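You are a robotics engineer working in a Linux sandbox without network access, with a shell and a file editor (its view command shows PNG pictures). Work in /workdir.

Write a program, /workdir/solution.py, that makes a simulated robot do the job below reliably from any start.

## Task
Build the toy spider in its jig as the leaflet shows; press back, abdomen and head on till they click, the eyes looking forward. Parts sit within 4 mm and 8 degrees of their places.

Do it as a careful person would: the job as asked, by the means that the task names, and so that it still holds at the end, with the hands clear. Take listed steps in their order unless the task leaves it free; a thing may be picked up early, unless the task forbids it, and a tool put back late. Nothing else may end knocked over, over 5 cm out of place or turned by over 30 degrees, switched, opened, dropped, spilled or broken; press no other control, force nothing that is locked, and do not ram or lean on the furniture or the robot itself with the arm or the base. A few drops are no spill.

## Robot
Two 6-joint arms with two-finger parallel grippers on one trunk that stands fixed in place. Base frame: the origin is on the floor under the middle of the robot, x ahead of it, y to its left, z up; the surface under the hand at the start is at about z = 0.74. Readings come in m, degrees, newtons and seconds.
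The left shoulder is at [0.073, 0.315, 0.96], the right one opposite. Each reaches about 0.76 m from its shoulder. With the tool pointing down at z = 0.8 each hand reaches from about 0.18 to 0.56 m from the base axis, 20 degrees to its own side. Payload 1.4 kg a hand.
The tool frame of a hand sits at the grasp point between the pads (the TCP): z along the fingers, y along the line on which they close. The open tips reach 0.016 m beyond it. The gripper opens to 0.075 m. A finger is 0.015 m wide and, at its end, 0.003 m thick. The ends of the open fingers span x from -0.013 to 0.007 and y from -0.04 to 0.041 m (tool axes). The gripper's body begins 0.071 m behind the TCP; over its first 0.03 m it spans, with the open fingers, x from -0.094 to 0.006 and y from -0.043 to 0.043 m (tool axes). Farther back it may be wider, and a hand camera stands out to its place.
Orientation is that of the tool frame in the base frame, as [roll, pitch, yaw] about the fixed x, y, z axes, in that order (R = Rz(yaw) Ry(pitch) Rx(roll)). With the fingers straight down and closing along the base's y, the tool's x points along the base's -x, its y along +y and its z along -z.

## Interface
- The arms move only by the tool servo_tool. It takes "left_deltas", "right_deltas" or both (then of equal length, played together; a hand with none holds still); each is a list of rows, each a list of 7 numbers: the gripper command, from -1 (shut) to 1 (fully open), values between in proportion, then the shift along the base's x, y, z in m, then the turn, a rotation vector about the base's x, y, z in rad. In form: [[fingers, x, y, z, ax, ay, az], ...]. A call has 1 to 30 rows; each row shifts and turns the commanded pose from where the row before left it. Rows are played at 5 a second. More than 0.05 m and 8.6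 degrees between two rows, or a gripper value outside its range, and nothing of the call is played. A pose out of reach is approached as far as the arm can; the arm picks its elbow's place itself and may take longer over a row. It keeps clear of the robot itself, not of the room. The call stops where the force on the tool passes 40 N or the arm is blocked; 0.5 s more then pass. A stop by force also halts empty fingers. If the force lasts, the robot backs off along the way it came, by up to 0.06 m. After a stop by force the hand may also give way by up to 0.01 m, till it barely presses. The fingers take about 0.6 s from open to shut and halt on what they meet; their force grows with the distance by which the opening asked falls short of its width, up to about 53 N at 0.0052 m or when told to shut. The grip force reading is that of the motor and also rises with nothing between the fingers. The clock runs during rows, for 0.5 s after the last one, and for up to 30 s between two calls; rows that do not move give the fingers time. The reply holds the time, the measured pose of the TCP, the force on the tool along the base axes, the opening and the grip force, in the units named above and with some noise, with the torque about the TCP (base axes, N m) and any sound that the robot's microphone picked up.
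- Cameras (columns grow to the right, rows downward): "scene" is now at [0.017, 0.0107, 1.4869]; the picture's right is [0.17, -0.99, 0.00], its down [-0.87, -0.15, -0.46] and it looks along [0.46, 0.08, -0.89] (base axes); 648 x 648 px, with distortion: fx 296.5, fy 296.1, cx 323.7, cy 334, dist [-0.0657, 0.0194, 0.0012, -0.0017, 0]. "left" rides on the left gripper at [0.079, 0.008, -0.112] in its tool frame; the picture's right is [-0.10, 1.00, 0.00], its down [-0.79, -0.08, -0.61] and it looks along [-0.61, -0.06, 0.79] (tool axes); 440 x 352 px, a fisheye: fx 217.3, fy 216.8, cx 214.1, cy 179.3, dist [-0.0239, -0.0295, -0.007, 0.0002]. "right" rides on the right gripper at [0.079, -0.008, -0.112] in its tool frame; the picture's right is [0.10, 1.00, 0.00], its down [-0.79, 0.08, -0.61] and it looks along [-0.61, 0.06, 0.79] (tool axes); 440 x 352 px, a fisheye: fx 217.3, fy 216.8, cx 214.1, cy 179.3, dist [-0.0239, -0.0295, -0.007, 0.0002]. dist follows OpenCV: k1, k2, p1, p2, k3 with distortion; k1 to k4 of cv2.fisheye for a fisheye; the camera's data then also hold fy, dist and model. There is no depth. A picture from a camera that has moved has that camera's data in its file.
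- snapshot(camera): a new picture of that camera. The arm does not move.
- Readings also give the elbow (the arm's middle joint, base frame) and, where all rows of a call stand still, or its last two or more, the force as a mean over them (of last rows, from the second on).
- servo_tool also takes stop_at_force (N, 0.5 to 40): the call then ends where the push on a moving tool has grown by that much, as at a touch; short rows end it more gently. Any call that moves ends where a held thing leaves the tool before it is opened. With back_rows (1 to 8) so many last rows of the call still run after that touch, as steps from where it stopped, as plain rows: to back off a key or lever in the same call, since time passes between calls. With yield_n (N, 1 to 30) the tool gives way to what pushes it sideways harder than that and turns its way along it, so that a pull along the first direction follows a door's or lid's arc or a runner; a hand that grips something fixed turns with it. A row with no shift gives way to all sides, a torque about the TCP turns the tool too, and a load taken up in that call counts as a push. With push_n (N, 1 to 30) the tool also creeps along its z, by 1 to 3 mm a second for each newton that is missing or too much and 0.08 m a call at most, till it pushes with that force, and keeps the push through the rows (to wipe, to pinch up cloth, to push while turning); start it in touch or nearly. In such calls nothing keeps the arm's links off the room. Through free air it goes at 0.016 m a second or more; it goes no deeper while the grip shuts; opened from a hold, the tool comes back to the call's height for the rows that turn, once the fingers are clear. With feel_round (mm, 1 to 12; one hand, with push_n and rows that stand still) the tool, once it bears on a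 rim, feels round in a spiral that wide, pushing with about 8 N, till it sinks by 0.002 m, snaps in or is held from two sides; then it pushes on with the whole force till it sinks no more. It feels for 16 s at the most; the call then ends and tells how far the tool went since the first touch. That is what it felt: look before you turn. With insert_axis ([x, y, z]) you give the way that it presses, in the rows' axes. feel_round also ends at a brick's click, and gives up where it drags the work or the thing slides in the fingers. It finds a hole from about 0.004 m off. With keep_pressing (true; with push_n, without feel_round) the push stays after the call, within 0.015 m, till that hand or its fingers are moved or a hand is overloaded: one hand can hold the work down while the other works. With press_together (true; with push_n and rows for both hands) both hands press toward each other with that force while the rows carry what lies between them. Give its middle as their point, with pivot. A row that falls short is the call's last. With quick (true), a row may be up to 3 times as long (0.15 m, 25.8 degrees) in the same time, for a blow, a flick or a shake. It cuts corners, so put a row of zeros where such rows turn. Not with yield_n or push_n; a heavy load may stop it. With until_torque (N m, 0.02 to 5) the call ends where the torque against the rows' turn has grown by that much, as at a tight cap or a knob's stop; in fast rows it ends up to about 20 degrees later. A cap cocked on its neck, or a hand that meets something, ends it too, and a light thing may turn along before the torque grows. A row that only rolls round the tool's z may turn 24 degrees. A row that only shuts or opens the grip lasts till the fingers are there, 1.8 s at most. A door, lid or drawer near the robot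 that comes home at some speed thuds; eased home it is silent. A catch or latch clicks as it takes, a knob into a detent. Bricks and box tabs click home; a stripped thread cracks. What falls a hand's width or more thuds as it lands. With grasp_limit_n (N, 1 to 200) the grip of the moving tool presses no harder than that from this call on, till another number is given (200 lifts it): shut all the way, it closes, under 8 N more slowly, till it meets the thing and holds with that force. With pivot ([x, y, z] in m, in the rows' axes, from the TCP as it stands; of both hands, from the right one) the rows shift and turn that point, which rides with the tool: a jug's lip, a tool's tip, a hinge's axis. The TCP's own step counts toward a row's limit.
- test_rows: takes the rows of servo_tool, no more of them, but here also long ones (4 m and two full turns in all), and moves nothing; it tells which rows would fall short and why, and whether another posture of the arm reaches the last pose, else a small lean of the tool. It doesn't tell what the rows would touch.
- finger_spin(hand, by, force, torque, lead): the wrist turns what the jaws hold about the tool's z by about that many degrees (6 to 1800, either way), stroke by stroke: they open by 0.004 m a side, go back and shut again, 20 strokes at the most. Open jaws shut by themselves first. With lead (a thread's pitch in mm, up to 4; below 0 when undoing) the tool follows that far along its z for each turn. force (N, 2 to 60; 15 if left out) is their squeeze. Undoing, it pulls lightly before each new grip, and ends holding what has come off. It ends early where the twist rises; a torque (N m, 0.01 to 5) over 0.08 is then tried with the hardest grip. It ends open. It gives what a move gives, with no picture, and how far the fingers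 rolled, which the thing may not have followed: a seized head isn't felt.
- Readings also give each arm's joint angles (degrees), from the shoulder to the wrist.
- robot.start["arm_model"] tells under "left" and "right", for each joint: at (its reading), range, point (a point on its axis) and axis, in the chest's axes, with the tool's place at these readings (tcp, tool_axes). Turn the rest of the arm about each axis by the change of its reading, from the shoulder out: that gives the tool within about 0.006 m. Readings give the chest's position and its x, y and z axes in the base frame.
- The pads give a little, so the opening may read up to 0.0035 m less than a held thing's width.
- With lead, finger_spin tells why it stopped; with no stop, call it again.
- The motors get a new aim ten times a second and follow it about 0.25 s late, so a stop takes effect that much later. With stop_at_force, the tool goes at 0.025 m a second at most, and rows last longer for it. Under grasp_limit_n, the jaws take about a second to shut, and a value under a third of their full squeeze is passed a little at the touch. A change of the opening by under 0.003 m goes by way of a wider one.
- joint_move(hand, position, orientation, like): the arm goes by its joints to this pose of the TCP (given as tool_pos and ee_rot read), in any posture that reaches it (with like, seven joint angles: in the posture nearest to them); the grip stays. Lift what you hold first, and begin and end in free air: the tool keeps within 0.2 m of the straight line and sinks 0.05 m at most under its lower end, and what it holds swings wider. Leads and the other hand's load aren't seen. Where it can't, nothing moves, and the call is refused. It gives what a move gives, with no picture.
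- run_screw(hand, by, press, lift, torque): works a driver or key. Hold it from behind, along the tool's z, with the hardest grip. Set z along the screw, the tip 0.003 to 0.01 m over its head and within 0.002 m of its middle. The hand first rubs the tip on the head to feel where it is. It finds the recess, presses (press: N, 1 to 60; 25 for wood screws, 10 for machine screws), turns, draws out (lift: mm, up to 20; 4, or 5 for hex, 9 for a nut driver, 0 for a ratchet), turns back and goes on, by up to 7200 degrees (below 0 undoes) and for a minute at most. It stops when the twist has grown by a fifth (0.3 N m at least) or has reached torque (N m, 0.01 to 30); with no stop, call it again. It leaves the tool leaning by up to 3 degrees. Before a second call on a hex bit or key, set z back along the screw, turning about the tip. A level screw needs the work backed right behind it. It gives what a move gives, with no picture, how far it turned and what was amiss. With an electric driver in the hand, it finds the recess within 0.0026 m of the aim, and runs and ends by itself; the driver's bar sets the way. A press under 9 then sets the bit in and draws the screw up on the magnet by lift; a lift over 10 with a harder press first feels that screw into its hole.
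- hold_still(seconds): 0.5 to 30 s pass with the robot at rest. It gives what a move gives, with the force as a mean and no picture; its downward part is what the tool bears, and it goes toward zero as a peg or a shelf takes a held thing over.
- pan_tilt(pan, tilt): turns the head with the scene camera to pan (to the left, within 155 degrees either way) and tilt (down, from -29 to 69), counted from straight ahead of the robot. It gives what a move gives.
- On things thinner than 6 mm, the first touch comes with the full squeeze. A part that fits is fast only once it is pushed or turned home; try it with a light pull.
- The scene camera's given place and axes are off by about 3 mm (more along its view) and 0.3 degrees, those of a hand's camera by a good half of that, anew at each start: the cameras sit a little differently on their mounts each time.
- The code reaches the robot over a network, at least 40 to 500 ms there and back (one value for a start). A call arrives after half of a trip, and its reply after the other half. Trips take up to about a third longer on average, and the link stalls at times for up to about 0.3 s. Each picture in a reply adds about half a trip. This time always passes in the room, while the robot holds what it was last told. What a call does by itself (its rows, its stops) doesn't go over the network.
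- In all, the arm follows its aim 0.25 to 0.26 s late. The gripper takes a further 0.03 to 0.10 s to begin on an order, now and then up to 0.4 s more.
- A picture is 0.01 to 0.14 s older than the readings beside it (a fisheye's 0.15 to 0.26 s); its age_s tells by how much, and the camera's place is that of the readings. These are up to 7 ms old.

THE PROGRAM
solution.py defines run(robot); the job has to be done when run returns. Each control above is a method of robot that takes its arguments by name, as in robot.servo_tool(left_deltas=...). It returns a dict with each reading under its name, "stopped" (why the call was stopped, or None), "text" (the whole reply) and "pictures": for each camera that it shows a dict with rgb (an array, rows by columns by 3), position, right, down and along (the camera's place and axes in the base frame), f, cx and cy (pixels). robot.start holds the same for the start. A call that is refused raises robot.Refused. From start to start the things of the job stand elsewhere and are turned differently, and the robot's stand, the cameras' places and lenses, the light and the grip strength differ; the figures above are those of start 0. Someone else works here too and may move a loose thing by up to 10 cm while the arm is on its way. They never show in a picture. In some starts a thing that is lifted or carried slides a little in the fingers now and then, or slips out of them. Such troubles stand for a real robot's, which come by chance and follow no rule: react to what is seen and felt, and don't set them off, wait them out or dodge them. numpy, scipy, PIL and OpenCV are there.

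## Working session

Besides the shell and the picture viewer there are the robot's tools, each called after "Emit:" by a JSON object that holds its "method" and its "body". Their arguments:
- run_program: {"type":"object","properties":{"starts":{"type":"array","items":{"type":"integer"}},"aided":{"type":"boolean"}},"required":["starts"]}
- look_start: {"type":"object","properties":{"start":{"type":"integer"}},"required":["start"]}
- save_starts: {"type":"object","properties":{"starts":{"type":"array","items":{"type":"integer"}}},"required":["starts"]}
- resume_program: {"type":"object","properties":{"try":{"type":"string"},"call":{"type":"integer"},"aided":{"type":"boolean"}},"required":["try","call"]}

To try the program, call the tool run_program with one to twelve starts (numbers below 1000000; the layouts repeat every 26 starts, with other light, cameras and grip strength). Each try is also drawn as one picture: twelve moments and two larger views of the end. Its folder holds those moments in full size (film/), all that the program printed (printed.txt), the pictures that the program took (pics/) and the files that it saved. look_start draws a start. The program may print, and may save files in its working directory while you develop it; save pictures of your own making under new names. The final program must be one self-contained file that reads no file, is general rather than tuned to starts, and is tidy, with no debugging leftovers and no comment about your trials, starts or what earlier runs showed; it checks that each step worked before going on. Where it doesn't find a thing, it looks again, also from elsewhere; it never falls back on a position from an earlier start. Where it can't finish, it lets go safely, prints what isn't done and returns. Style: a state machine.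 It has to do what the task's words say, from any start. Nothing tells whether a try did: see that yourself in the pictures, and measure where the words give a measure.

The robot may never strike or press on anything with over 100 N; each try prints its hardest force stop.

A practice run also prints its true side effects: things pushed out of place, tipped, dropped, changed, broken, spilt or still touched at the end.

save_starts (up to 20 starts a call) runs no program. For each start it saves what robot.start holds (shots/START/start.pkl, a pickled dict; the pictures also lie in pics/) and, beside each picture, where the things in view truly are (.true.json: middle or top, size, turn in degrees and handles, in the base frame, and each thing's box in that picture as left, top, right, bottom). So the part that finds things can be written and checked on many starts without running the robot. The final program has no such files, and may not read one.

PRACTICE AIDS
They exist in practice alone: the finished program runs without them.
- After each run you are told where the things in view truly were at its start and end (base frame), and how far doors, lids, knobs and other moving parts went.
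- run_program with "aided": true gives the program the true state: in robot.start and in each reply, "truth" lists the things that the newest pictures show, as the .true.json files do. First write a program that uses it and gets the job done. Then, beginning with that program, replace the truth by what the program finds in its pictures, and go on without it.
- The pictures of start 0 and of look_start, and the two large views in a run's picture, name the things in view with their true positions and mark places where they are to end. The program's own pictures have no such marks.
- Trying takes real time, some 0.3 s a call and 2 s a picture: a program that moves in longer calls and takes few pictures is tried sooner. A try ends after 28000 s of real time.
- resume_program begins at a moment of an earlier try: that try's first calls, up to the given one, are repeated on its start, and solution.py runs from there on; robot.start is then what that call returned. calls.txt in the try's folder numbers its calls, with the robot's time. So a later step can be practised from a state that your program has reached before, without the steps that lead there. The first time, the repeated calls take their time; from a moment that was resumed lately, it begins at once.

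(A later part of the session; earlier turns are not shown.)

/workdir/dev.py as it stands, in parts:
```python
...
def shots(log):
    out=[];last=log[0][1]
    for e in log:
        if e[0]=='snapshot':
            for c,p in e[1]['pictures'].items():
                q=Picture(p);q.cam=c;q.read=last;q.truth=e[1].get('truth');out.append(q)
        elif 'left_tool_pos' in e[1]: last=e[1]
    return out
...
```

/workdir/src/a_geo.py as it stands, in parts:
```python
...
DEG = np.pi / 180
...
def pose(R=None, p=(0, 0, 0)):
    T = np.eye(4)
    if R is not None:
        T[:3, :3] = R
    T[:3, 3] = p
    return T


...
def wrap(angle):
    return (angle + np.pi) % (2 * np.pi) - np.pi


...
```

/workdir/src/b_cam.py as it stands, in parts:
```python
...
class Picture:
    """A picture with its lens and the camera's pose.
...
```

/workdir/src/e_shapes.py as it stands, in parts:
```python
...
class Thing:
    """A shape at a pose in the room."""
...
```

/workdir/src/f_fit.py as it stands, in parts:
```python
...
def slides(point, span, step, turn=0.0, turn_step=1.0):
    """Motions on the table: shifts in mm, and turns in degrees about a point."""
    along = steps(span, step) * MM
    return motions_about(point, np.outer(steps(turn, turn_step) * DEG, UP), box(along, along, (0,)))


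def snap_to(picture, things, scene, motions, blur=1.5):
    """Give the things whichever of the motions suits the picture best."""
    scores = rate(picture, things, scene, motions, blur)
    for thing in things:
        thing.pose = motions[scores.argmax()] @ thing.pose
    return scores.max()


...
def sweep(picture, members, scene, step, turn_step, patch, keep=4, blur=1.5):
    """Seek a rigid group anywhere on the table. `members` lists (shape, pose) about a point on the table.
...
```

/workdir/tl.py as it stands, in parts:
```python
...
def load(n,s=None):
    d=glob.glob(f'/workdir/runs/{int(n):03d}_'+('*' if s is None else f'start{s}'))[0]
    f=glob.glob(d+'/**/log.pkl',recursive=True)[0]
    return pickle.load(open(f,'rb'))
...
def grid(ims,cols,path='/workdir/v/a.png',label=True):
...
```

```bash
cd /workdir && cat dev.py tl.py src/k0.py src/e4.py d1.py
```

```text
from tl import *
import time
def trace(o):
    global LAST;LAST=o
for f in ('a_geo','b_cam','c_solid','d_kin','e_shapes','f_fit'): exec(compile(open(f'/workdir/src/{f}.py').read(),f,'exec'))
np.set_printoptions(precision=3,suppress=True,linewidth=200)
def shots(log):
    out=[];last=log[0][1]
    for e in log:
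        if e[0]=='snapshot':
            for c,p in e[1]['pictures'].items():
                q=Picture(p);q.cam=c;q.read=last;q.truth=e[1].get('truth');out.append(q)
        elif 'left_tool_pos' in e[1]: last=e[1]
    return out
def toolT(r,h): return pose(Rotation.from_euler('xyz',r[h+'_ee_rot'],degrees=True).as_matrix(),r[h+'_tool_pos'])
def draw(pic,items,f=3,crop=None,gam=0.7):
    im=zoom((255*(pic.rgb/255)**gam).astype(np.uint8),f)
    for o,T in items:
        uv=pic.project(apply(T,o.points))
        ok=(np.abs(o.misses(T))<1)&(o.weight>0.2) if hasattr(o,'found') else np.ones(len(uv),bool)
        for p,k in zip(uv,ok):
            cv2.circle(im,tuple(np.round((p+0.5)*f-0.5).astype(int)),1,(0,255,255) if k else (255,0,0),-1)
    if crop is not None:
        x,y,w,h=crop; x=int(np.clip(x,0,pic.rgb.shape[1]-w));y=int(np.clip(y,0,pic.rgb.shape[0]-h)); im=im[y*f:(y+h)*f,x*f:(x+w)*f]
    return im
def on_plane(pic,C,uv,z):
    d=pic.rays(uv)@C[:3,:3].T
    return C[:3,3]+d*((z-C[2,3])/d[:,2])[:,None]
def gn(fun,x,wfun,prior=None,its=4,eps=1e-5,c=0.6):
    for it in range(its):
        r=fun(x);J=np.array([(fun(x+eps*e)-r)/eps for e in np.eye(len(x))]).T
        w=wfun/(1+(r/c)**2)
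        H=J.T@(J*w[:,None]);g=J.T@(w*r)
        if prior is not None: H=H+np.diag(prior);g=g+prior*x
        x=x-np.linalg.solve(H,g)
    return x,H
def fit(pic,solids,T,others,reaches=(6,3,1.5,1)):
    for reach in reaches:
        O=[Outline(pic,s,T,[(t,T) for t in solids if t is not s]+others) for s in solids]
        for o in O:o.match(T,reach)
        x,H=gn(lambda x:np.concatenate([o.misses(T@nudge(x)) for o in O]),np.zeros(6),np.concatenate([o.weight for o in O]),np.r_[[1/0.01**2]*3,[1/0.05**2]*3],c=reach/2.5)
        T=T@nudge(x)
    return T,O
def coarse(pic,solid,T,others,span=7):
    o=Outline(pic,solid,T,others,most=150)
    g=np.arange(-span,span+.1,0.7)*DEG
    F=facing(unit(T[:3,3]))
    Ts=[pose(rot(F@[a,b,c]))@T for a in g for b in g for c in np.array([-4,0,4])*DEG]
    s=o.scores(Ts);return Ts[s.argmax()],s.max()
def crude_hand(w):
    P=[]
    for sg in(1,-1):
        P.append((np.vstack([box([-2,8],[sg*(w/2-2),sg*(w/2+5)],[18]),box([-65,-8],[sg*(w/2-2),sg*(w/2+35)],[-40]),box([-70,-8],[sg*(w/2-2),sg*(w/2+35)],[-72])]),ROBOT))
    P.append((box([-94,6],[-55,55],[-60,-200]),ROBOT))
    return Solid(P,20)
def regrow(o,solid,pieces):
    c=np.vstack([k for k,_ in pieces])*MM
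    a,b=c[solid.ends[o.index,0]],c[solid.ends[o.index,1]]
    return a+solid.share[o.index]*(b-a)
def shape_step(build,P,free,solids,obs,c=0.5,sig=3.0):
    """obs: list of ([(k,outline,Tlocal)],T); one Schur step on shape params (+ per colour edge bias)"""
    n=len(free);builds=[build({**P,f:P[f]+0.01}) for f in free]
    Hs=np.eye(n)/sig**2;gs=np.zeros(n);rr=[]
    for O,T in obs:
        f=lambda x:np.concatenate([o.misses(T@nudge(x)@L) for k,o,L in O])
        r=f(np.zeros(6));w=np.concatenate([o.weight for k,o,L in O])/(1+(r/c)**2)
        Jp=np.array([(f(1e-5*e)-r)/1e-5 for e in np.eye(6)]).T
        Js=[]
        for b in builds:
            col=[]
            for k,o,L in O:
                old=o.points;o.points=regrow(o,solids[k],b[k]);col.append(o.misses(T@L));o.points=old
            Js.append((np.concatenate(col)-r)/0.01)
        Js=np.array(Js).T
        A=Jp.T@(Jp*w[:,None])+np.eye(6)*10;B=Jp.T@(Js*w[:,None]);Ai=np.linalg.inv(A)
        Hs+=Js.T@(Js*w[:,None])-B.T@Ai@B;gs+=Js.T@(w*r)-B.T@Ai@(Jp.T@(w*r));rr.append(r[w>0.05])
    d=-np.linalg.solve(Hs,gs)
    for f,x in zip(free,d):P[f]=round(P[f]+float(x),3)
    return np.median(np.abs(np.concatenate(rr)))*1.48
import pickle, cv2, numpy as np, glob, sys
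from PIL import Image
def load(n,s=None):
    d=glob.glob(f'/workdir/runs/{int(n):03d}_'+('*' if s is None else f'start{s}'))[0]
    f=glob.glob(d+'/**/log.pkl',recursive=True)[0]
    return pickle.load(open(f,'rb'))
def pics(log):
    out=[]
    for e in log:
        if e[0]=='snapshot':
            for c,p in e[1]['pictures'].items(): out.append((c,p,e[1]))
    return out
def grid(ims,cols,path='/workdir/v/a.png',label=True):
    h=max(i.shape[0] for i in ims);w=max(i.shape[1] for i in ims)
    rows=(len(ims)+cols-1)//cols
    g=np.zeros((rows*h,cols*w,3),np.uint8)
    for k,i in enumerate(ims):
        if i.ndim==2: i=np.dstack([i]*3)
        i=np.ascontiguousarray(np.clip(i,0,255).astype(np.uint8))
        if label: cv2.putText(i,str(k) if label is True else str(label[k]),(3,16),0,0.55,(255,0,0),2)
        g[k//cols*h:k//cols*h+i.shape[0],k%cols*w:k%cols*w+i.shape[1]]=i
    Image.fromarray(g).save(path)
def zoom(i,f): return cv2.resize(i,None,fx=f,fy=f,interpolation=cv2.INTER_CUBIC)
import numpy as np, cv2, pickle, time
from scipy.spatial.transform import Rotation as Rot
np.set_printoptions(precision=4,suppress=True,linewidth=200)
def rv(v): return cv2.Rodrigues(np.asarray(v,float))[0]
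def vr(R): return Rot.from_matrix(R).as_rotvec()
def pose(R,p):
    T=np.eye(4);T[:3,:3]=R;T[:3,3]=p;return T
def inv(T):
    return pose(T[:3,:3].T,-T[:3,:3].T@T[:3,3])
def unit(v):
    v=np.asarray(v,float);return v/np.linalg.norm(v)
def tool_pose(r,h):
    return pose(Rot.from_euler('xyz',r[h+'_ee_rot'],degrees=True).as_matrix(),r[h+'_tool_pos'])
IDX=[0,1,3,4,5,6]
class Kin:
    def __init__(s,start,h):
        m=start['arm_model'][h]
        A=np.array(start['chest axes']).T; c=np.array(start['chest position'])
        s.q0=np.radians(np.array(m['at'])[IDX]); s.lim=np.radians(np.array(m['range'])[IDX])
        s.pt=np.array(m['point'])[IDX]@A.T+c; s.ax=np.array(m['axis'])[IDX]@A.T
        s.ax/=np.linalg.norm(s.ax,axis=1)[:,None]
        s.T0=pose(Rot.from_matrix(A@np.array(m['tool_axes']).T).as_matrix(),A@m['tcp']+c)
    def fk(s,q,jac=False):
        R=np.eye(3);p=np.zeros(3);axs=[];pts=[]
        for i in range(6):
            axs.append(R@s.ax[i]);pts.append(R@s.pt[i]+p)
            Ri=rv(s.ax[i]*(q[i]-s.q0[i]))
            p=p+R@(s.pt[i]-Ri@s.pt[i]);R=R@Ri
        T=pose(R,p)@s.T0
        if not jac: return T
        axs=np.array(axs);pts=np.array(pts)
        return T,np.vstack([np.cross(axs,T[:3,3]-pts).T,axs.T]),pts
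    def ik(s,T,q=None):
        q=s.q0.copy() if q is None else q.copy()
        for it in range(60):
            F,J,_=s.fk(q,True)
            e=np.r_[T[:3,3]-F[:3,3],vr(T[:3,:3]@F[:3,:3].T)]
            if np.abs(e).max()<1e-5: return q
            d=np.linalg.solve(J.T@J+1e-4*np.eye(6),J.T@e)
            d*=min(1,0.4/np.abs(d).max())
            q=np.clip(q+d,s.lim[:,0],s.lim[:,1])
        return None
def orient(xaz,lean_az=0,lean=0):
    """tool x points to azimuth xaz (deg) with fingers down; then wrist leans toward lean_az by lean deg"""
    a=np.radians(xaz);x=np.array([np.cos(a),np.sin(a),0]);z=np.array([0,0,-1.]);R=np.c_[x,np.cross(z,x),z]
    b=np.radians(lean_az)
    return rv(np.radians(lean)*np.array([-np.sin(b),np.cos(b),0]))@R
class Ex:
    def __init__(s,robot):
        s.robot=robot;s.r=robot.start;s.log=[('start',robot.start)]
        s.kin={h:Kin(robot.start,h) for h in('left','right')}
        s.cmd={h:tool_pose(s.r,h) for h in s.kin}; s.g={h:1. for h in s.kin}
    def call(s,name,**k):
        s.r=getattr(s.robot,name)(**k); s.log.append((name,s.r,k,dict(s.cmd))); return s.r
    def move(s,h,T,step=0.035,ang=7,pad=0,rel='cmd',**k):
        C=s.cmd[h] if rel=='cmd' else tool_pose(s.r,h)
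        d=T[:3,3]-C[:3,3];w=vr(T[:3,:3]@C[:3,:3].T)
        n=int(max(1,np.ceil(np.linalg.norm(d)/step),np.ceil(np.degrees(np.linalg.norm(w))/ang)))
        rows=[[s.g[h],*(d/n),*(w/n)]]*n+[[s.g[h],0,0,0,0,0,0]]*pad
        s.cmd[h]=T
        for i in range(0,len(rows),30):
            r=s.call('servo_tool',**{h+'_deltas':[list(map(float,x)) for x in rows[i:i+30]]},**k)
        M=tool_pose(r,h)
        print(h,'t',r['t'],'err mm',np.round((M[:3,3]-T[:3,3])*1000,1),'deg',np.round(np.degrees(vr(M[:3,:3]@T[:3,:3].T)),1),'F',r[h+'_force'],r['stopped'],r[h+'_joint angles'],r[h+'_width'])
        return r
    def snap(s,c):
        return s.call('snapshot',camera=c)
    def save(s): pickle.dump(s.log,open('log.pkl','wb'))
def run(robot):
    import builtins
    global print
    print=lambda *a,**k:None
    e=Ex(robot)
    rng=np.random.default_rng(1)
    try:
        B=np.array([[t['centre'] for t in robot.start['truth'] if t['name']=='spider belly'][0]][0]);B[2]=0.77
        h='left';K=Kinematics(robot.start,h)
        e.move('right',pose(orient(180),[0.26,-0.46,0.96]))
        R=orient(165,165,40);T0=pose(R,B+[0.0,0.05,0.05])
        e.move(h,shifted(T0,[0,0,0.1]));e.move(h,T0,pad=2);e.snap(h)
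        def path(Ts,tag):
            rows=[];C=e.cmd[h]
            for T in Ts:
                rows.append([e.g[h],*map(float,T[:3,3]-C[:3,3]),*map(float,vr(T[:3,:3]@C[:3,:3].T))]);C=T
            e.cmd[h]=C;e.call('servo_tool',**{h+'_deltas':rows});e.log[-1][2]['tag']=tag
        def dith(T,amps,A):
            J=K.forward(K.inverse(T))[1];d=J@(np.array(A)*DEG)
            return [pose(rot(a*d[3:])@T[:3,:3],T[:3,3]+a*d[:3]) for a in amps]
        A=[.5,.7,-.7,.7,.7,.7]
        for mode in range(5):
            for i in range(7):
                T=shifted(T0,rng.uniform(-.004,.004,3))
                if mode==0: Ts=[T]
                if mode==1: Ts=[T]*12
                if mode==2: Ts=[T]+dith(T,np.linspace(1.5,0,15)*(-1)**np.arange(15),A)
                if mode==3: Ts=[T]+dith(T,np.repeat(np.linspace(1,0,12)*(-1)**np.arange(12),2),A)
                if mode==4: Ts=[shifted(T,[0,0,z]) for z in(.01,.01,.008,.006,.004,.002,0)]
                path(Ts,mode);e.snap(h)
        for i in range(3): e.call('hold_still',seconds=2);e.log[-1][2]['tag']=5;e.snap(h)
        e.g[h]=-1
        T=pose(R,[B[0]-0.03,B[1]+0.07,0.785]);e.move(h,T)
        for i in range(18):
            T=shifted(T,[0,0,-0.003]);path([T]*3,6);e.snap(h)
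            if e.log[-2][1]['stopped']:break
        e.move(h,shifted(T,[0,0,0.1]))
    finally:
        e.save()
from dev import *
import json
np.set_printoptions(precision=2)
ON=spread((8,8,1),(.3,.3,4))
for s in range(26):
    d=pickle.load(open(f'shots/{s}/start.pkl','rb'));p=Picture(d['pictures']['scene'])
    if d['left_tool_pos'][1]<0.4 or d['right_tool_pos'][1]>-0.38: continue
    tr=json.load(open(f'shots/{s}/pics/000_scene.true.json'))['things']
    t0=time.time();scene=[];out=[]
    def best(groups,*a):
        R=[]
        for mem in groups:
            for F in sweep(p,mem,scene,*a):
                th=[Thing(sh,F@T) for sh,T in mem]
                sc=snap_to(p,th,scene,slides(th[0].heart,6,2,4*(len(th)>1),2),1.0)
                R.append((sc,th))
        R.sort(key=lambda r:-r[0]);th=R[0][1];scene.extend(th)
        other=[r[0] for r in R if norm(r[1][-1].heart-th[-1].heart)>0.03]
        t=th[-1];c=apply(t.pose,[0.044 if 'leg' in t.shape.name else 0,0,0])
        e=min([norm(c[:2]-x['centre'][:2]) for x in tr if x['name'].endswith(t.shape.name)]+[9])
        out.append(f"{th[0].shape.name} {R[0][0]:.2f}/{(other+[0])[0]:.2f} e{e*1000:.0f}")
    best([[(BELLY,np.eye(4)),(JIG,np.eye(4))]],6,6,18)
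    for i in range(2): best([[(RACK,np.eye(4))]+list(zip(L,SLOTS)) for L in([SHORT_LEG]*2+[LONG_LEG]*2,[LONG_LEG]*2+[SHORT_LEG]*2)],8,6,35)
    for sh,pa in((BACK,18),(ABDOMEN,12),(HEAD,9)): best([[(sh,np.eye(4))]],3,360,pa)
    print(s,round(time.time()-t0,1),scene[0].pose[:2,3].round(3),out)
```

View /workdir/start0/pics/000_scene.png

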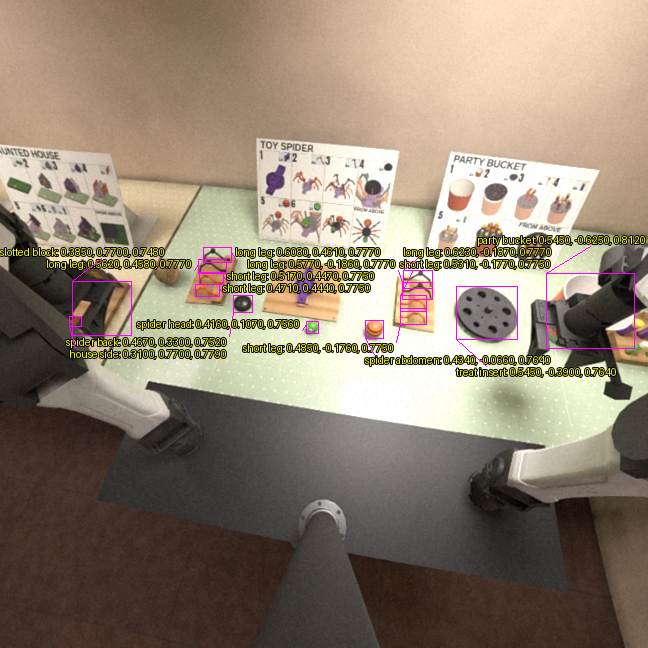

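```bash
cd /workdir && cat > /tmp/x.py <<'E'
from dev import *
L=shots(load(6));print(len(L),[p.cam for p in L])
ims=[p.rgb for p in L if p.cam!='scene']
idx=np.linspace(0,len(ims)-1,12).astype(int)
grid([ims[i] for i in idx],4,label=list(idx))
import json
for s in range(26):
    d=pickle.load(open(f'shots/{s}/start.pkl','rb'))
    tr={}
    for c in('scene','left','right'):
        try:
            for t in json.load(open(f'shots/{s}/pics/000_{c}.true.json'))['things']: tr[(t['name'],tuple(t.get('centre',[])))]=t
        except Exception as e: pass
    o=[]
    for n in('spider belly','spider back','spider abdomen','spider head'):
        o+= [f"{n[7:9]}({t['centre'][0]:.2f},{t['centre'][1]:+.2f})"+(f"e{wrap((t['yaw_deg']-90)*DEG)/DEG:+.0f}" if 'head' in n and 'yaw_deg' in t else '') for k,t in tr.items() if k[0]==n]
    legs=[t for k,t in tr.items() if 'leg' in k[0]]
    if s==0: print(legs[0])
    by=[t['centre'][1] for k,t in tr.items() if 'belly' in k[0]];by=by[0] if by else .05
    for sg in(1,-1):
        l=[t for t in legs if (t['centre'][1]-by)*sg>0]
        if l: o.append(f"R{len(l)}({np.mean([t['centre'][0] for t in l]):.2f},{np.mean([t['centre'][1] for t in l]):+.2f}) {[v for k,v in l[0].items() if 'yaw' in k or 'turn' in k]}")
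    print(s,*o)
d=pickle.load(open(f'shots/0/start.pkl','rb'));print(d['arm_model']['left'])
E
PYTHONPATH=. python3 /tmp/x.py
```

```text
Traceback (most recent call last):
  File "/tmp/x.py", line 1, in <module>
    from dev import *
  File "/workdir/dev.py", line 1, in <module>
    from tl import *
  File "/workdir/tl.py", line 1, in <module>
    import pickle, cv2, numpy as np, glob, sys
ModuleNotFoundError: No module named 'cv2'
```

View /workdir/v/a.png

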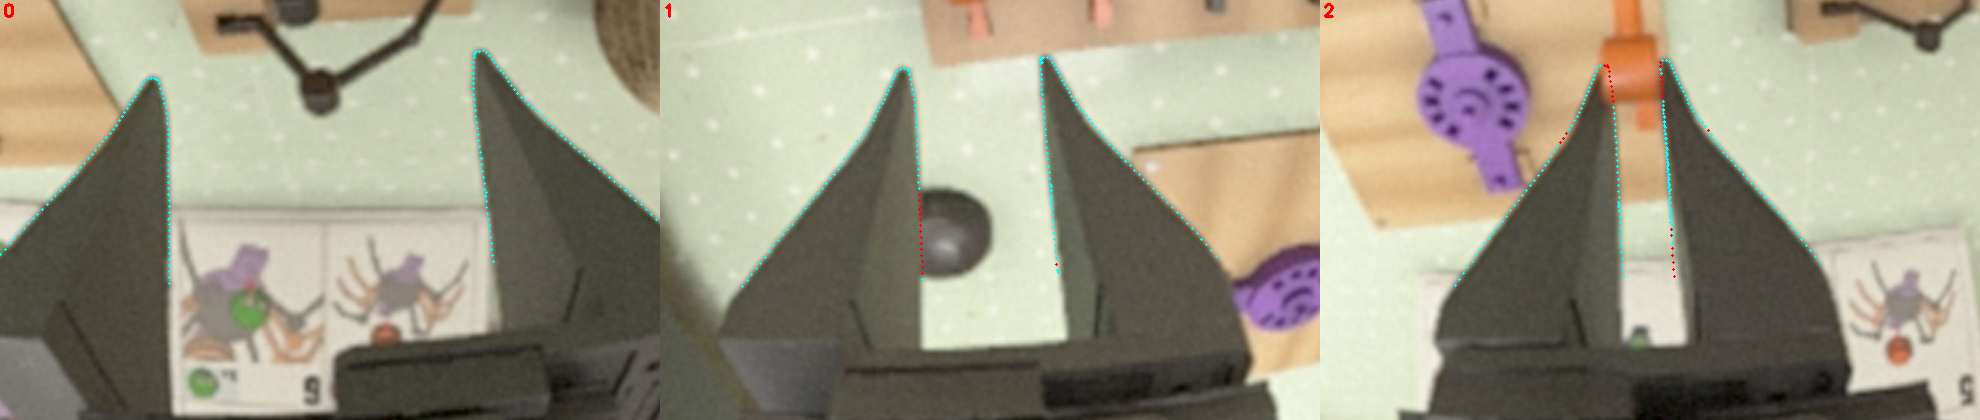

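```bash
cd /workdir && cp /tmp/x.py x.py && python3 x.py
```

```text
56 ['left', 'left', 'left', 'left', 'left', 'left', 'left', 'left', 'left', 'left', 'left', 'left', 'left', 'right', 'right', 'right', 'right', 'right', 'left', 'left', 'left', 'left', 'left', 'left', 'left', 'left', 'left', 'right', 'right', 'right', 'right', 'right', 'left', 'left', 'left', 'right', 'right', 'right', 'right', 'left', 'left', 'left', 'right', 'right', 'right', 'right', 'left', 'left', 'left', 'right', 'right', 'right', 'right', 'left', 'left', 'left']
{'name': 'short leg', 'centre': [0.471, 0.444, 0.775], 'size': [0.08, 0.012, 0.06], 'yaw': 93.0, 'tilt': 0, 'foot_top_z': [0.745, 0.806], 'box': [429, 188, 437, 203]}
0 ba(0.47,+0.33) ab(0.43,-0.07) he(0.42,+0.11) R4(0.54,+0.45) [93.0] R4(0.55,-0.18) [-91.0]
1 ba(0.70,+0.07) ab(0.68,-0.22) he(0.36,-0.06) R4(0.59,+0.24) [86.0] R4(0.45,-0.24) [-84.0]
2 be(0.51,-0.04) ba(0.30,+0.03) ab(0.32,-0.12) he(0.48,-0.17) R5(0.40,+0.19) [91.0] R5(0.47,-0.31) [-52.0]
3 ba(0.32,+0.01) ab(0.34,-0.19) he(0.64,+0.05) R4(0.44,+0.17) [88.0] R4(0.54,-0.33) [-96.0]
4 ba(0.68,+0.37) ab(0.35,+0.01) he(0.63,-0.07) R5(0.40,+0.42) [81.0] R5(0.40,-0.17) [-71.0]
5 be(0.51,+0.10) ba(0.62,-0.05) ab(0.52,-0.08) he(0.32,-0.02) R5(0.55,+0.39) [70.0] R5(0.53,-0.24) [-94.0]
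6 ba(0.67,-0.03) ab(0.42,-0.38) he(0.56,+0.19) R4(0.38,+0.20) [90.0] R4(0.60,-0.21) [-72.0]
7 be(0.51,+0.10) ba(0.76,+0.36) ab(0.66,+0.08) he(0.40,-0.16) R5(0.39,+0.35) [91.0] R4(0.57,-0.15) [-75.0]
8 ba(0.35,+0.16) ab(0.41,-0.17) he(0.68,-0.27) R4(0.61,+0.23) [81.0] R4(0.48,-0.29) [-86.0]
9 ba(0.54,+0.17) ab(0.36,-0.14) he(0.51,-0.20) R4(0.53,+0.30) [87.0] R4(0.52,-0.30) [-86.0]
10 be(0.61,+0.06) ba(0.41,-0.01) ab(0.62,-0.13) he(0.45,-0.19) R5(0.49,+0.31) [86.0] R4(0.61,-0.27) [-68.0]
11 ba(0.34,-0.02) ab(0.50,-0.15) he(0.41,+0.05) R4(0.49,+0.26) [100.0] R4(0.53,-0.29) [-105.0]
12 ba(0.61,+0.28) ab(0.31,-0.09) he(0.35,+0.08) R4(0.46,+0.38) [85.0] R4(0.56,-0.19) [-71.0]
13 be(0.51,+0.15) ba(0.35,+0.26) ab(0.37,+0.00) he(0.30,+0.09) R5(0.58,+0.39) [97.0] R5(0.38,-0.17) [-119.0]
14 ba(0.58,+0.35) ab(0.24,+0.02) he(0.36,-0.02) R4(0.43,+0.40) [88.0] R4(0.53,-0.21) [-111.0]
15 ba(0.65,+0.07) ab(0.72,-0.30) he(0.31,-0.24) R4(0.45,+0.21) [103.0] R4(0.50,-0.29) [-91.0]
16 be(0.51,+0.06) ba(0.36,+0.15) ab(0.57,-0.11) he(0.53,+0.22) R5(0.38,+0.32) [56.0] R5(0.37,-0.17) [-105.0]
17 be(0.56,+0.06) ba(0.62,+0.23) ab(0.52,-0.11) he(0.71,-0.22) R5(0.46,+0.36) [91.0] R5(0.50,-0.22) [-89.0]
18 ba(0.49,+0.18) ab(0.75,-0.16) he(0.29,-0.20) R4(0.53,+0.31) [82.0] R4(0.57,-0.27) [-93.0]
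19 ba(0.57,+0.17) ab(0.34,-0.04) he(0.23,-0.14) R4(0.51,+0.31) [93.0] R4(0.56,-0.33) [-109.0]
20 ba(0.54,+0.29) ab(0.33,-0.06) he(0.65,+0.03) R4(0.45,+0.41) [93.0] R4(0.55,-0.16) [-77.0]
21 ba(0.39,-0.15) ab(0.68,-0.21) he(0.70,-0.03) R4(0.54,+0.18) [66.0] R5(0.42,-0.34) [-54.0]
22 be(0.51,-0.04) ba(0.64,-0.03) ab(0.30,-0.15) he(0.26,-0.25) R5(0.39,+0.25) [77.0] R5(0.52,-0.29) [-80.0]
23 ba(0.71,+0.12) ab(0.69,-0.14) he(0.71,-0.02) R4(0.50,+0.28) [71.0] R4(0.48,-0.21) [-121.0]
24 be(0.56,+0.01) ba(0.69,+0.14) ab(0.35,-0.02) he(0.35,-0.31) R5(0.45,+0.25) [126.0] R5(0.56,-0.26) [-79.0]
25 be(0.51,+0.01) ba(0.55,+0.18) ab(0.74,-0.27) he(0.69,-0.18) R5(0.46,+0.31) [96.0] R5(0.47,-0.23) [-89.0]
{'at': [-49.79, 3.75, 0.0, 99.49, 76.59, 90.45, -49.45], 'range': [[-148.0, 173.0], [-88.0, 118.0], [0.0, 0.0], [2.0, 175.0], [-88.0, 88.0], [2.0, 178.0], [-118.0, 118.0]], 'point': [[0.06, 0.3, -0.0409], [0.0729, 0.3153, 0.0], [0.0729, 0.3153, 0.0], [0.0841, 0.3284, 0.2634], [0.2469, 0.521, 0.2658], [0.2726, 0.5514, 0.1919], [0.2469, 0.5215, 0.1565]], 'axis': [[0.0, 0.0, -1.0], [-0.7636, 0.6456, 0.0], [0.0, 0.0, 0.0], [-0.7636, 0.6456, 0.0], [-0.7636, 0.6456, 0.0], [0.6456, 0.7636, 0.0031], [0.004, -0.0074, 1.0]], 'slides': [False, False, False, False, False, False, False], 'tcp': [0.2024, 0.5222, 0.0256], 'tool_axes': [[-1.0, -0.0059, 0.0039], [-0.0059, 1.0, 0.0075], [-0.004, 0.0074, -1.0]]}
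```

View /workdir/v/a.png

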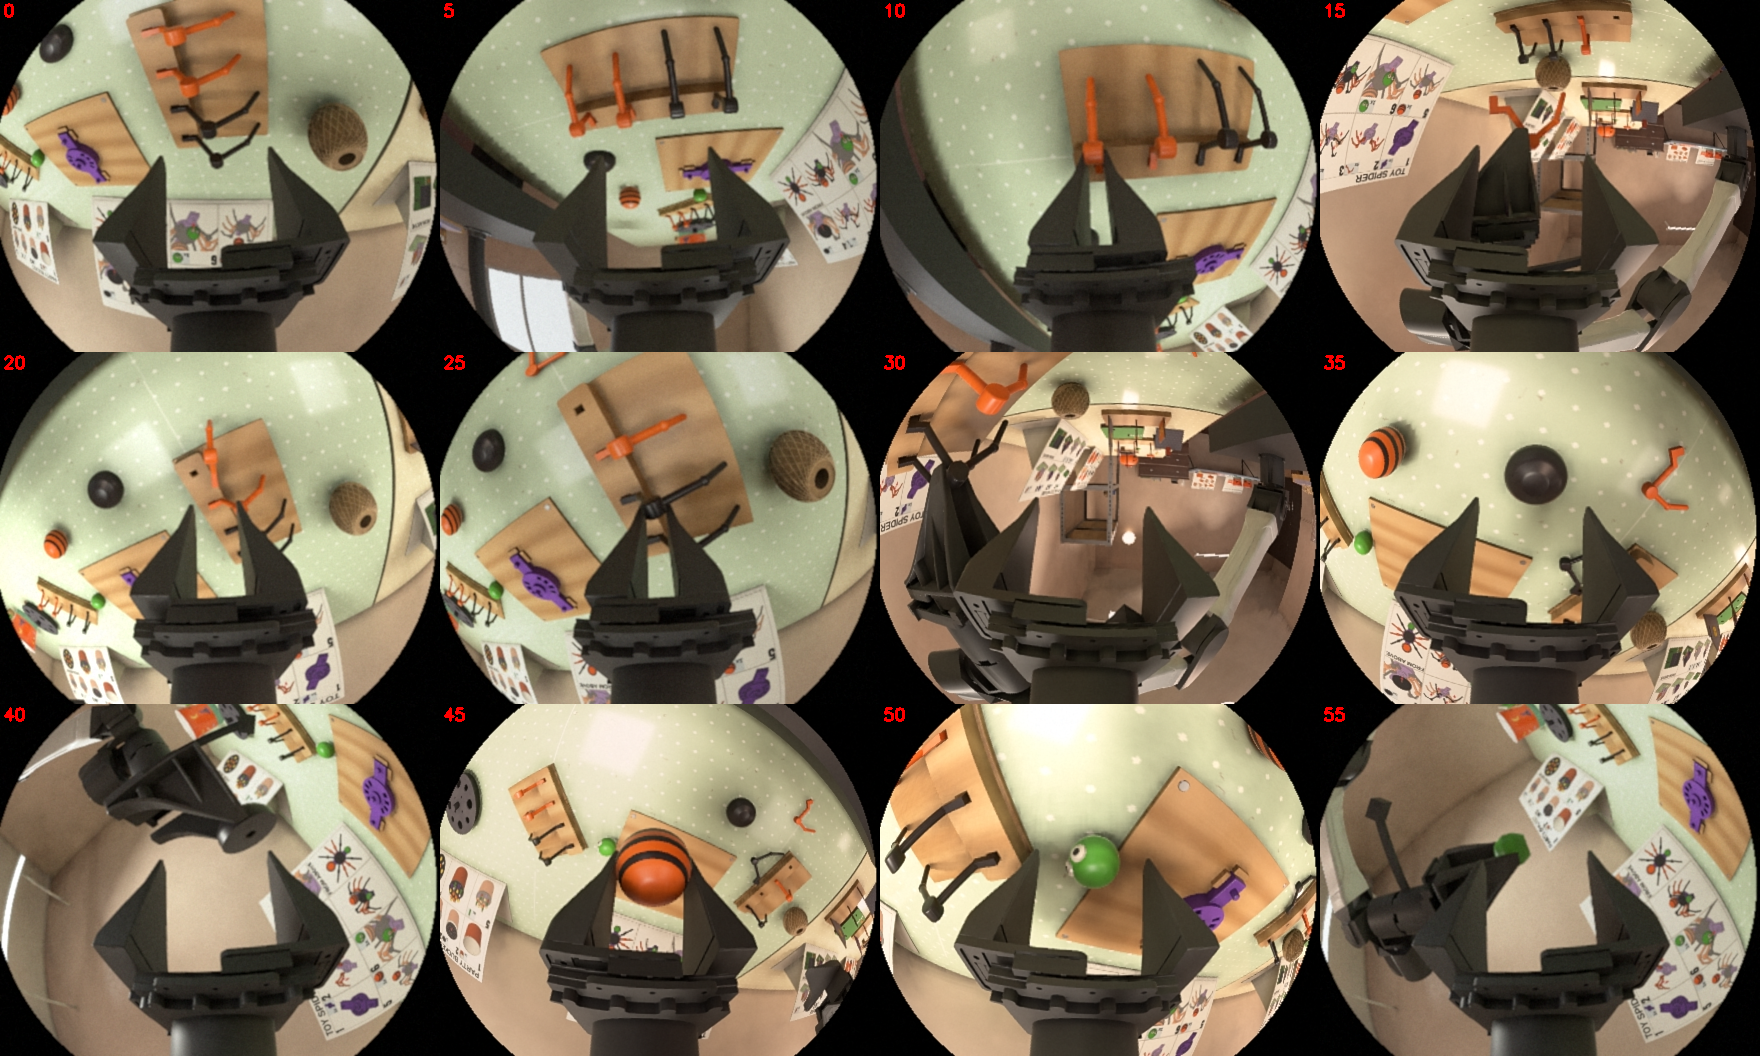

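```bash
cd /workdir && cat > lay.py <<'E'
from dev import *
import json
out={}
for s in range(26):
    d=pickle.load(open(f'shots/{s}/start.pkl','rb'))
    tr={}
    for c in('scene','left','right'):
        for t in json.load(open(f'shots/{s}/pics/000_{c}.true.json'))['things']: tr[(t['name'],tuple(t.get('centre',[])))]=t
    tr=list(tr.values())
    if s in(2,7): 
        for t in tr: print(t)
    p=Picture(d['pictures']['scene']);mem=[(BELLY,np.eye(4)),(JIG,np.eye(4))];R=[]
    for F in sweep(p,mem,[],6,6,18):
        th=[Thing(sh,F@T) for sh,T in mem];R.append((snap_to(p,th,[],slides(th[0].heart,6,2,4,2),1.0),th))
    R.sort(key=lambda r:-r[0])
    b=[t for t in tr if 'belly' in t['name']]
    B=np.array(b[0]['centre'][:2])-(.0045,0) if b else R[0][1][0].pose[:2,3]
    print(s,B,R and (round(R[0][0],2),R[0][1][0].pose[:2,3]),[(t['name'][:8],t['centre'][:2],t['yaw']) for t in tr if any(k in t['name'] for k in('twine','insert','head','leaflet'))])
    out[s]=dict(B=B,things=tr,start={k:v for k,v in d.items() if k!='pictures'})
pickle.dump(out,open('lay.pkl','wb'))
E
python3 lay.py
```

```text
0 [0.552 0.16 ] (np.float32(0.76), array([0.552, 0.16 ])) [('spider h', [0.416, 0.107], -125.0), ('treat in', [0.545, -0.39], -80.0)]
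1 [0.554 0.004] (np.float32(0.73), array([0.554, 0.004])) [('spider h', [0.359, -0.061], 128.0), ('ball of ', [0.542, 0.381], -94.0)]
{'name': 'short leg', 'centre': [0.335, 0.186, 0.775], 'size': [0.08, 0.012, 0.06], 'yaw': 91.0, 'tilt': 0, 'foot_top_z': [0.745, 0.806], 'box': [424, 176, 434, 190]}
{'name': 'short leg', 'centre': [0.381, 0.187, 0.775], 'size': [0.08, 0.012, 0.06], 'yaw': 91.0, 'tilt': 0, 'foot_top_z': [0.745, 0.806], 'box': [418, 187, 430, 202]}
{'name': 'long leg', 'centre': [0.427, 0.196, 0.777], 'size': [0.096, 0.012, 0.064], 'yaw': 91.0, 'tilt': 0, 'foot_top_z': [0.745, 0.81], 'box': [412, 197, 426, 215]}
{'name': 'long leg', 'centre': [0.473, 0.197, 0.777], 'size': [0.096, 0.012, 0.064], 'yaw': 91.0, 'tilt': 0, 'foot_top_z': [0.745, 0.81], 'box': [406, 207, 420, 226]}
{'name': 'short leg', 'centre': [0.415, -0.35, 0.775], 'size': [0.08, 0.012, 0.06], 'yaw': -52.0, 'tilt': 0, 'foot_top_z': [0.745, 0.806]}
{'name': 'short leg', 'centre': [0.451, -0.322, 0.775], 'size': [0.08, 0.012, 0.06], 'yaw': -52.0, 'tilt': 0, 'foot_top_z': [0.745, 0.806]}
{'name': 'long leg', 'centre': [0.492, -0.3, 0.777], 'size': [0.096, 0.012, 0.064], 'yaw': -52.0, 'tilt': 0, 'foot_top_z': [0.745, 0.81]}
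{'name': 'long leg', 'centre': [0.529, -0.272, 0.777], 'size': [0.096, 0.012, 0.064], 'yaw': -52.0, 'tilt': 0, 'foot_top_z': [0.745, 0.81]}
{'name': 'spider back', 'centre': [0.301, 0.026, 0.752], 'size': [0.056, 0.056, 0.024], 'yaw': -113.0, 'tilt': 0, 'foot_top_z': [0.74, 0.764], 'box': [404, 149, 418, 172]}
{'name': 'spider abdomen', 'centre': [0.321, -0.122, 0.764], 'size': [0.05, 0.05, 0.048], 'yaw': -2.0, 'tilt': 0, 'foot_top_z': [0.74, 0.788], 'box': [373, 152, 393, 176]}
{'name': 'spider head', 'centre': [0.482, -0.172, 0.756], 'size': [0.034, 0.034, 0.033], 'yaw': 2.0, 'tilt': 0, 'foot_top_z': [0.74, 0.773], 'box': [334, 207, 348, 224]}
{'name': 'leg block', 'centre': [0.404, 0.191, 0.751], 'size': [0.12, 0.184, 0.022], 'yaw': -89.0, 'tilt': 0, 'foot_top_z': [0.74, 0.762], 'box': [400, 166, 433, 218]}
{'name': 'spider belly', 'centre': [0.509, -0.045, 0.762], 'size': [0.064, 0.137, 0.032], 'yaw': -90.0, 'tilt': 0, 'foot_top_z': [0.746, 0.778], 'box': [355, 201, 383, 239]}
{'name': 'ball of twine', 'centre': [0.465, 0.334, 0.776], 'size': [0.074, 0.074, 0.072], 'yaw': -60.0, 'tilt': 0, 'foot_top_z': [0.74, 0.812], 'box': [420, 199, 435, 225]}
{'name': 'treat insert', 'centre': [0.495, -0.59, 0.764], 'size': [0.178, 0.178, 0.049], 'yaw': -80.0, 'tilt': 0, 'foot_top_z': [0.74, 0.789], 'box': [149, 179, 206, 241]}
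{'name': 'leg block', 'centre': [0.472, -0.311, 0.751], 'size': [0.12, 0.184, 0.022], 'yaw': -52.0, 'tilt': 0, 'foot_top_z': [0.74, 0.762], 'box': [250, 165, 323, 218]}
2 [ 0.505 -0.045] (np.float32(0.61), array([ 0.502, -0.046])) [('spider h', [0.482, -0.172], 2.0), ('ball of ', [0.465, 0.334], -60.0), ('treat in', [0.495, -0.59], -80.0)]
3 [ 0.506 -0.042] (np.float32(0.68), array([ 0.506, -0.042])) [('spider h', [0.641, 0.053], 146.0), ('ball of ', [0.469, 0.35], -67.0)]
4 [0.514 0.15 ] (np.float32(0.65), array([0.514, 0.15 ])) [('spider h', [0.631, -0.075], 142.0), ('ball of ', [0.431, 0.594], -84.0)]
5 [0.505 0.105] (np.float32(0.69), array([0.506, 0.106])) [('spider h', [0.318, -0.018], 144.0), ('treat in', [0.495, -0.44], -80.0)]
6 [0.506 0.014] (np.float32(0.77), array([0.506, 0.014])) [('spider h', [0.562, 0.188], -11.0), ('ball of ', [0.45, 0.444], -80.0)]
{'name': 'short leg', 'centre': [0.318, 0.344, 0.775], 'size': [0.08, 0.012, 0.06], 'yaw': 91.0, 'tilt': 0, 'foot_top_z': [0.745, 0.806], 'box': [435, 167, 437, 171]}
{'name': 'short leg', 'centre': [0.364, 0.345, 0.775], 'size': [0.08, 0.012, 0.06], 'yaw': 91.0, 'tilt': 0, 'foot_top_z': [0.745, 0.806], 'box': [431, 179, 437, 190]}
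{'name': 'long leg', 'centre': [0.41, 0.354, 0.777], 'size': [0.096, 0.012, 0.064], 'yaw': 91.0, 'tilt': 0, 'foot_top_z': [0.745, 0.81], 'box': [426, 188, 436, 204]}
{'name': 'long leg', 'centre': [0.456, 0.355, 0.777], 'size': [0.096, 0.012, 0.064], 'yaw': 91.0, 'tilt': 0, 'foot_top_z': [0.745, 0.81], 'box': [420, 198, 432, 214]}
{'name': 'short leg', 'centre': [0.502, -0.162, 0.775], 'size': [0.08, 0.012, 0.06], 'yaw': -75.0, 'tilt': 0, 'foot_top_z': [0.745, 0.806], 'box': [327, 206, 338, 223]}
{'name': 'short leg', 'centre': [0.547, -0.15, 0.775], 'size': [0.08, 0.012, 0.06], 'yaw': -75.0, 'tilt': 0, 'foot_top_z': [0.745, 0.806]}
{'name': 'long leg', 'centre': [0.593, -0.146, 0.777], 'size': [0.096, 0.012, 0.064], 'yaw': -75.0, 'tilt': 0, 'foot_top_z': [0.745, 0.81]}
{'name': 'long leg', 'centre': [0.638, -0.134, 0.777], 'size': [0.096, 0.012, 0.064], 'yaw': -75.0, 'tilt': 0, 'foot_top_z': [0.745, 0.81]}
{'name': 'spider back', 'centre': [0.763, 0.356, 0.752], 'size': [0.056, 0.056, 0.024], 'yaw': 102.0, 'tilt': 0, 'foot_top_z': [0.74, 0.764], 'box': [381, 247, 393, 260]}
{'name': 'spider abdomen', 'centre': [0.655, 0.08, 0.764], 'size': [0.05, 0.05, 0.048], 'yaw': 87.0, 'tilt': 0, 'foot_top_z': [0.74, 0.788], 'box': [352, 237, 369, 256]}
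{'name': 'spider head', 'centre': [0.399, -0.157, 0.756], 'size': [0.034, 0.034, 0.033], 'yaw': -149.0, 'tilt': 0, 'foot_top_z': [0.74, 0.773], 'box': [332, 163, 349, 181]}
{'name': 'leg block', 'centre': [0.387, 0.35, 0.751], 'size': [0.12, 0.184, 0.022], 'yaw': -89.0, 'tilt': 0, 'foot_top_z': [0.74, 0.762], 'box': [415, 154, 437, 207]}
{'name': 'treat insert', 'centre': [0.495, -0.44, 0.764], 'size': [0.178, 0.178, 0.049], 'yaw': -80.0, 'tilt': 0, 'foot_top_z': [0.74, 0.789], 'box': [156, 160, 241, 232]}
{'name': 'spider belly', 'centre': [0.509, 0.105, 0.762], 'size': [0.064, 0.137, 0.032], 'yaw': -90.0, 'tilt': 0, 'foot_top_z': [0.746, 0.778], 'box': [374, 192, 401, 230]}
{'name': 'party bucket', 'centre': [0.495, -0.675, 0.812], 'size': [0.174, 0.174, 0.144], 'yaw': 180.0, 'tilt': 0, 'foot_top_z': [0.74, 0.884], 'box': [31, 154, 124, 264]}
{'name': 'ball of twine', 'centre': [0.516, 0.489, 0.776], 'size': [0.074, 0.074, 0.072], 'yaw': -57.0, 'tilt': 0, 'foot_top_z': [0.74, 0.812], 'box': [422, 203, 436, 228]}
7 [0.505 0.105] (np.float32(0.8), array([0.504, 0.1  ])) [('spider h', [0.399, -0.157], -149.0), ('treat in', [0.495, -0.44], -80.0), ('ball of ', [0.516, 0.489], -57.0)]
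8 [0.556 0.01 ] (np.float32(0.7), array([0.556, 0.01 ])) [('spider h', [0.675, -0.269], 144.0), ('ball of ', [0.555, 0.388], -83.0)]
9 [0.506 0.004] (np.float32(0.72), array([0.506, 0.004])) [('spider h', [0.511, -0.197], 91.0), ('ball of ', [0.507, 0.431], -64.0)]
10 [0.604 0.055] (np.float32(0.72), array([0.604, 0.048])) [('spider h', [0.445, -0.189], 113.0), ('treat in', [0.595, -0.49], -80.0), ('ball of ', [0.529, 0.459], -84.0)]
11 [0.558 0.006] (np.float32(0.77), array([0.558, 0.006])) [('spider h', [0.413, 0.051], -92.0), ('ball of ', [0.581, 0.408], -100.0)]
12 [0.506 0.11 ] (np.float32(0.74), array([0.506, 0.11 ])) [('spider h', [0.355, 0.078], 90.0), ('treat in', [0.495, -0.44], -80.0), ('ball of ', [0.474, 0.529], -72.0)]
13 [0.505 0.155] (np.float32(0.67), array([0.508, 0.158])) [('spider h', [0.296, 0.087], 144.0), ('ball of ', [0.504, 0.581], -76.0)]
14 [0.51  0.108] (np.float32(0.81), array([0.51 , 0.108])) [('spider h', [0.358, -0.017], -51.0), ('ball of ', [0.457, 0.524], -106.0)]
15 [0.506 0.004] (np.float32(0.71), array([0.506, 0.004])) [('spider h', [0.308, -0.242], -6.0), ('ball of ', [0.493, 0.415], -102.0)]
16 [0.505 0.055] [] [('spider h', [0.534, 0.223], 59.0), ('ball of ', [0.44, 0.474], -90.0)]
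17 [0.555 0.055] (np.float32(0.64), array([0.55 , 0.056])) [('spider h', [0.71, -0.217], 88.0), ('treat in', [0.545, -0.49], -80.0)]
18 [0.556 0.002] (np.float32(0.76), array([0.556, 0.002])) [('spider h', [0.291, -0.203], 155.0), ('ball of ', [0.506, 0.441], -91.0)]
19 [0.508 0.008] (np.float32(0.78), array([0.508, 0.008])) [('spider h', [0.229, -0.143], -14.0), ('ball of ', [0.513, 0.444], -82.0)]
20 [0.504 0.106] (np.float32(0.77), array([0.504, 0.106])) [('spider h', [0.652, 0.034], -84.0), ('treat in', [0.495, -0.44], -80.0)]
21 [ 0.55 -0.05] (np.float32(0.75), array([ 0.55, -0.05])) [('spider h', [0.696, -0.028], 165.0)]
22 [ 0.505 -0.045] (np.float32(0.63), array([ 0.516, -0.042])) [('spider h', [0.258, -0.252], -91.0), ('treat in', [0.495, -0.59], -80.0)]
23 [0.558 0.058] (np.float32(0.75), array([0.558, 0.058])) [('spider h', [0.713, -0.017], -161.0), ('ball of ', [0.513, 0.454], -105.0)]
24 [0.555 0.005] (np.float32(0.68), array([0.558, 0.01 ])) [('spider h', [0.355, -0.306], -171.0), ('treat in', [0.545, -0.54], -80.0)]
25 [0.504 0.005] (np.float32(0.71), array([0.514, 0.006])) [('spider h', [0.688, -0.183], -165.0), ('treat in', [0.495, -0.54], -80.0), ('ball of ', [0.513, 0.452], -95.0)]
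```

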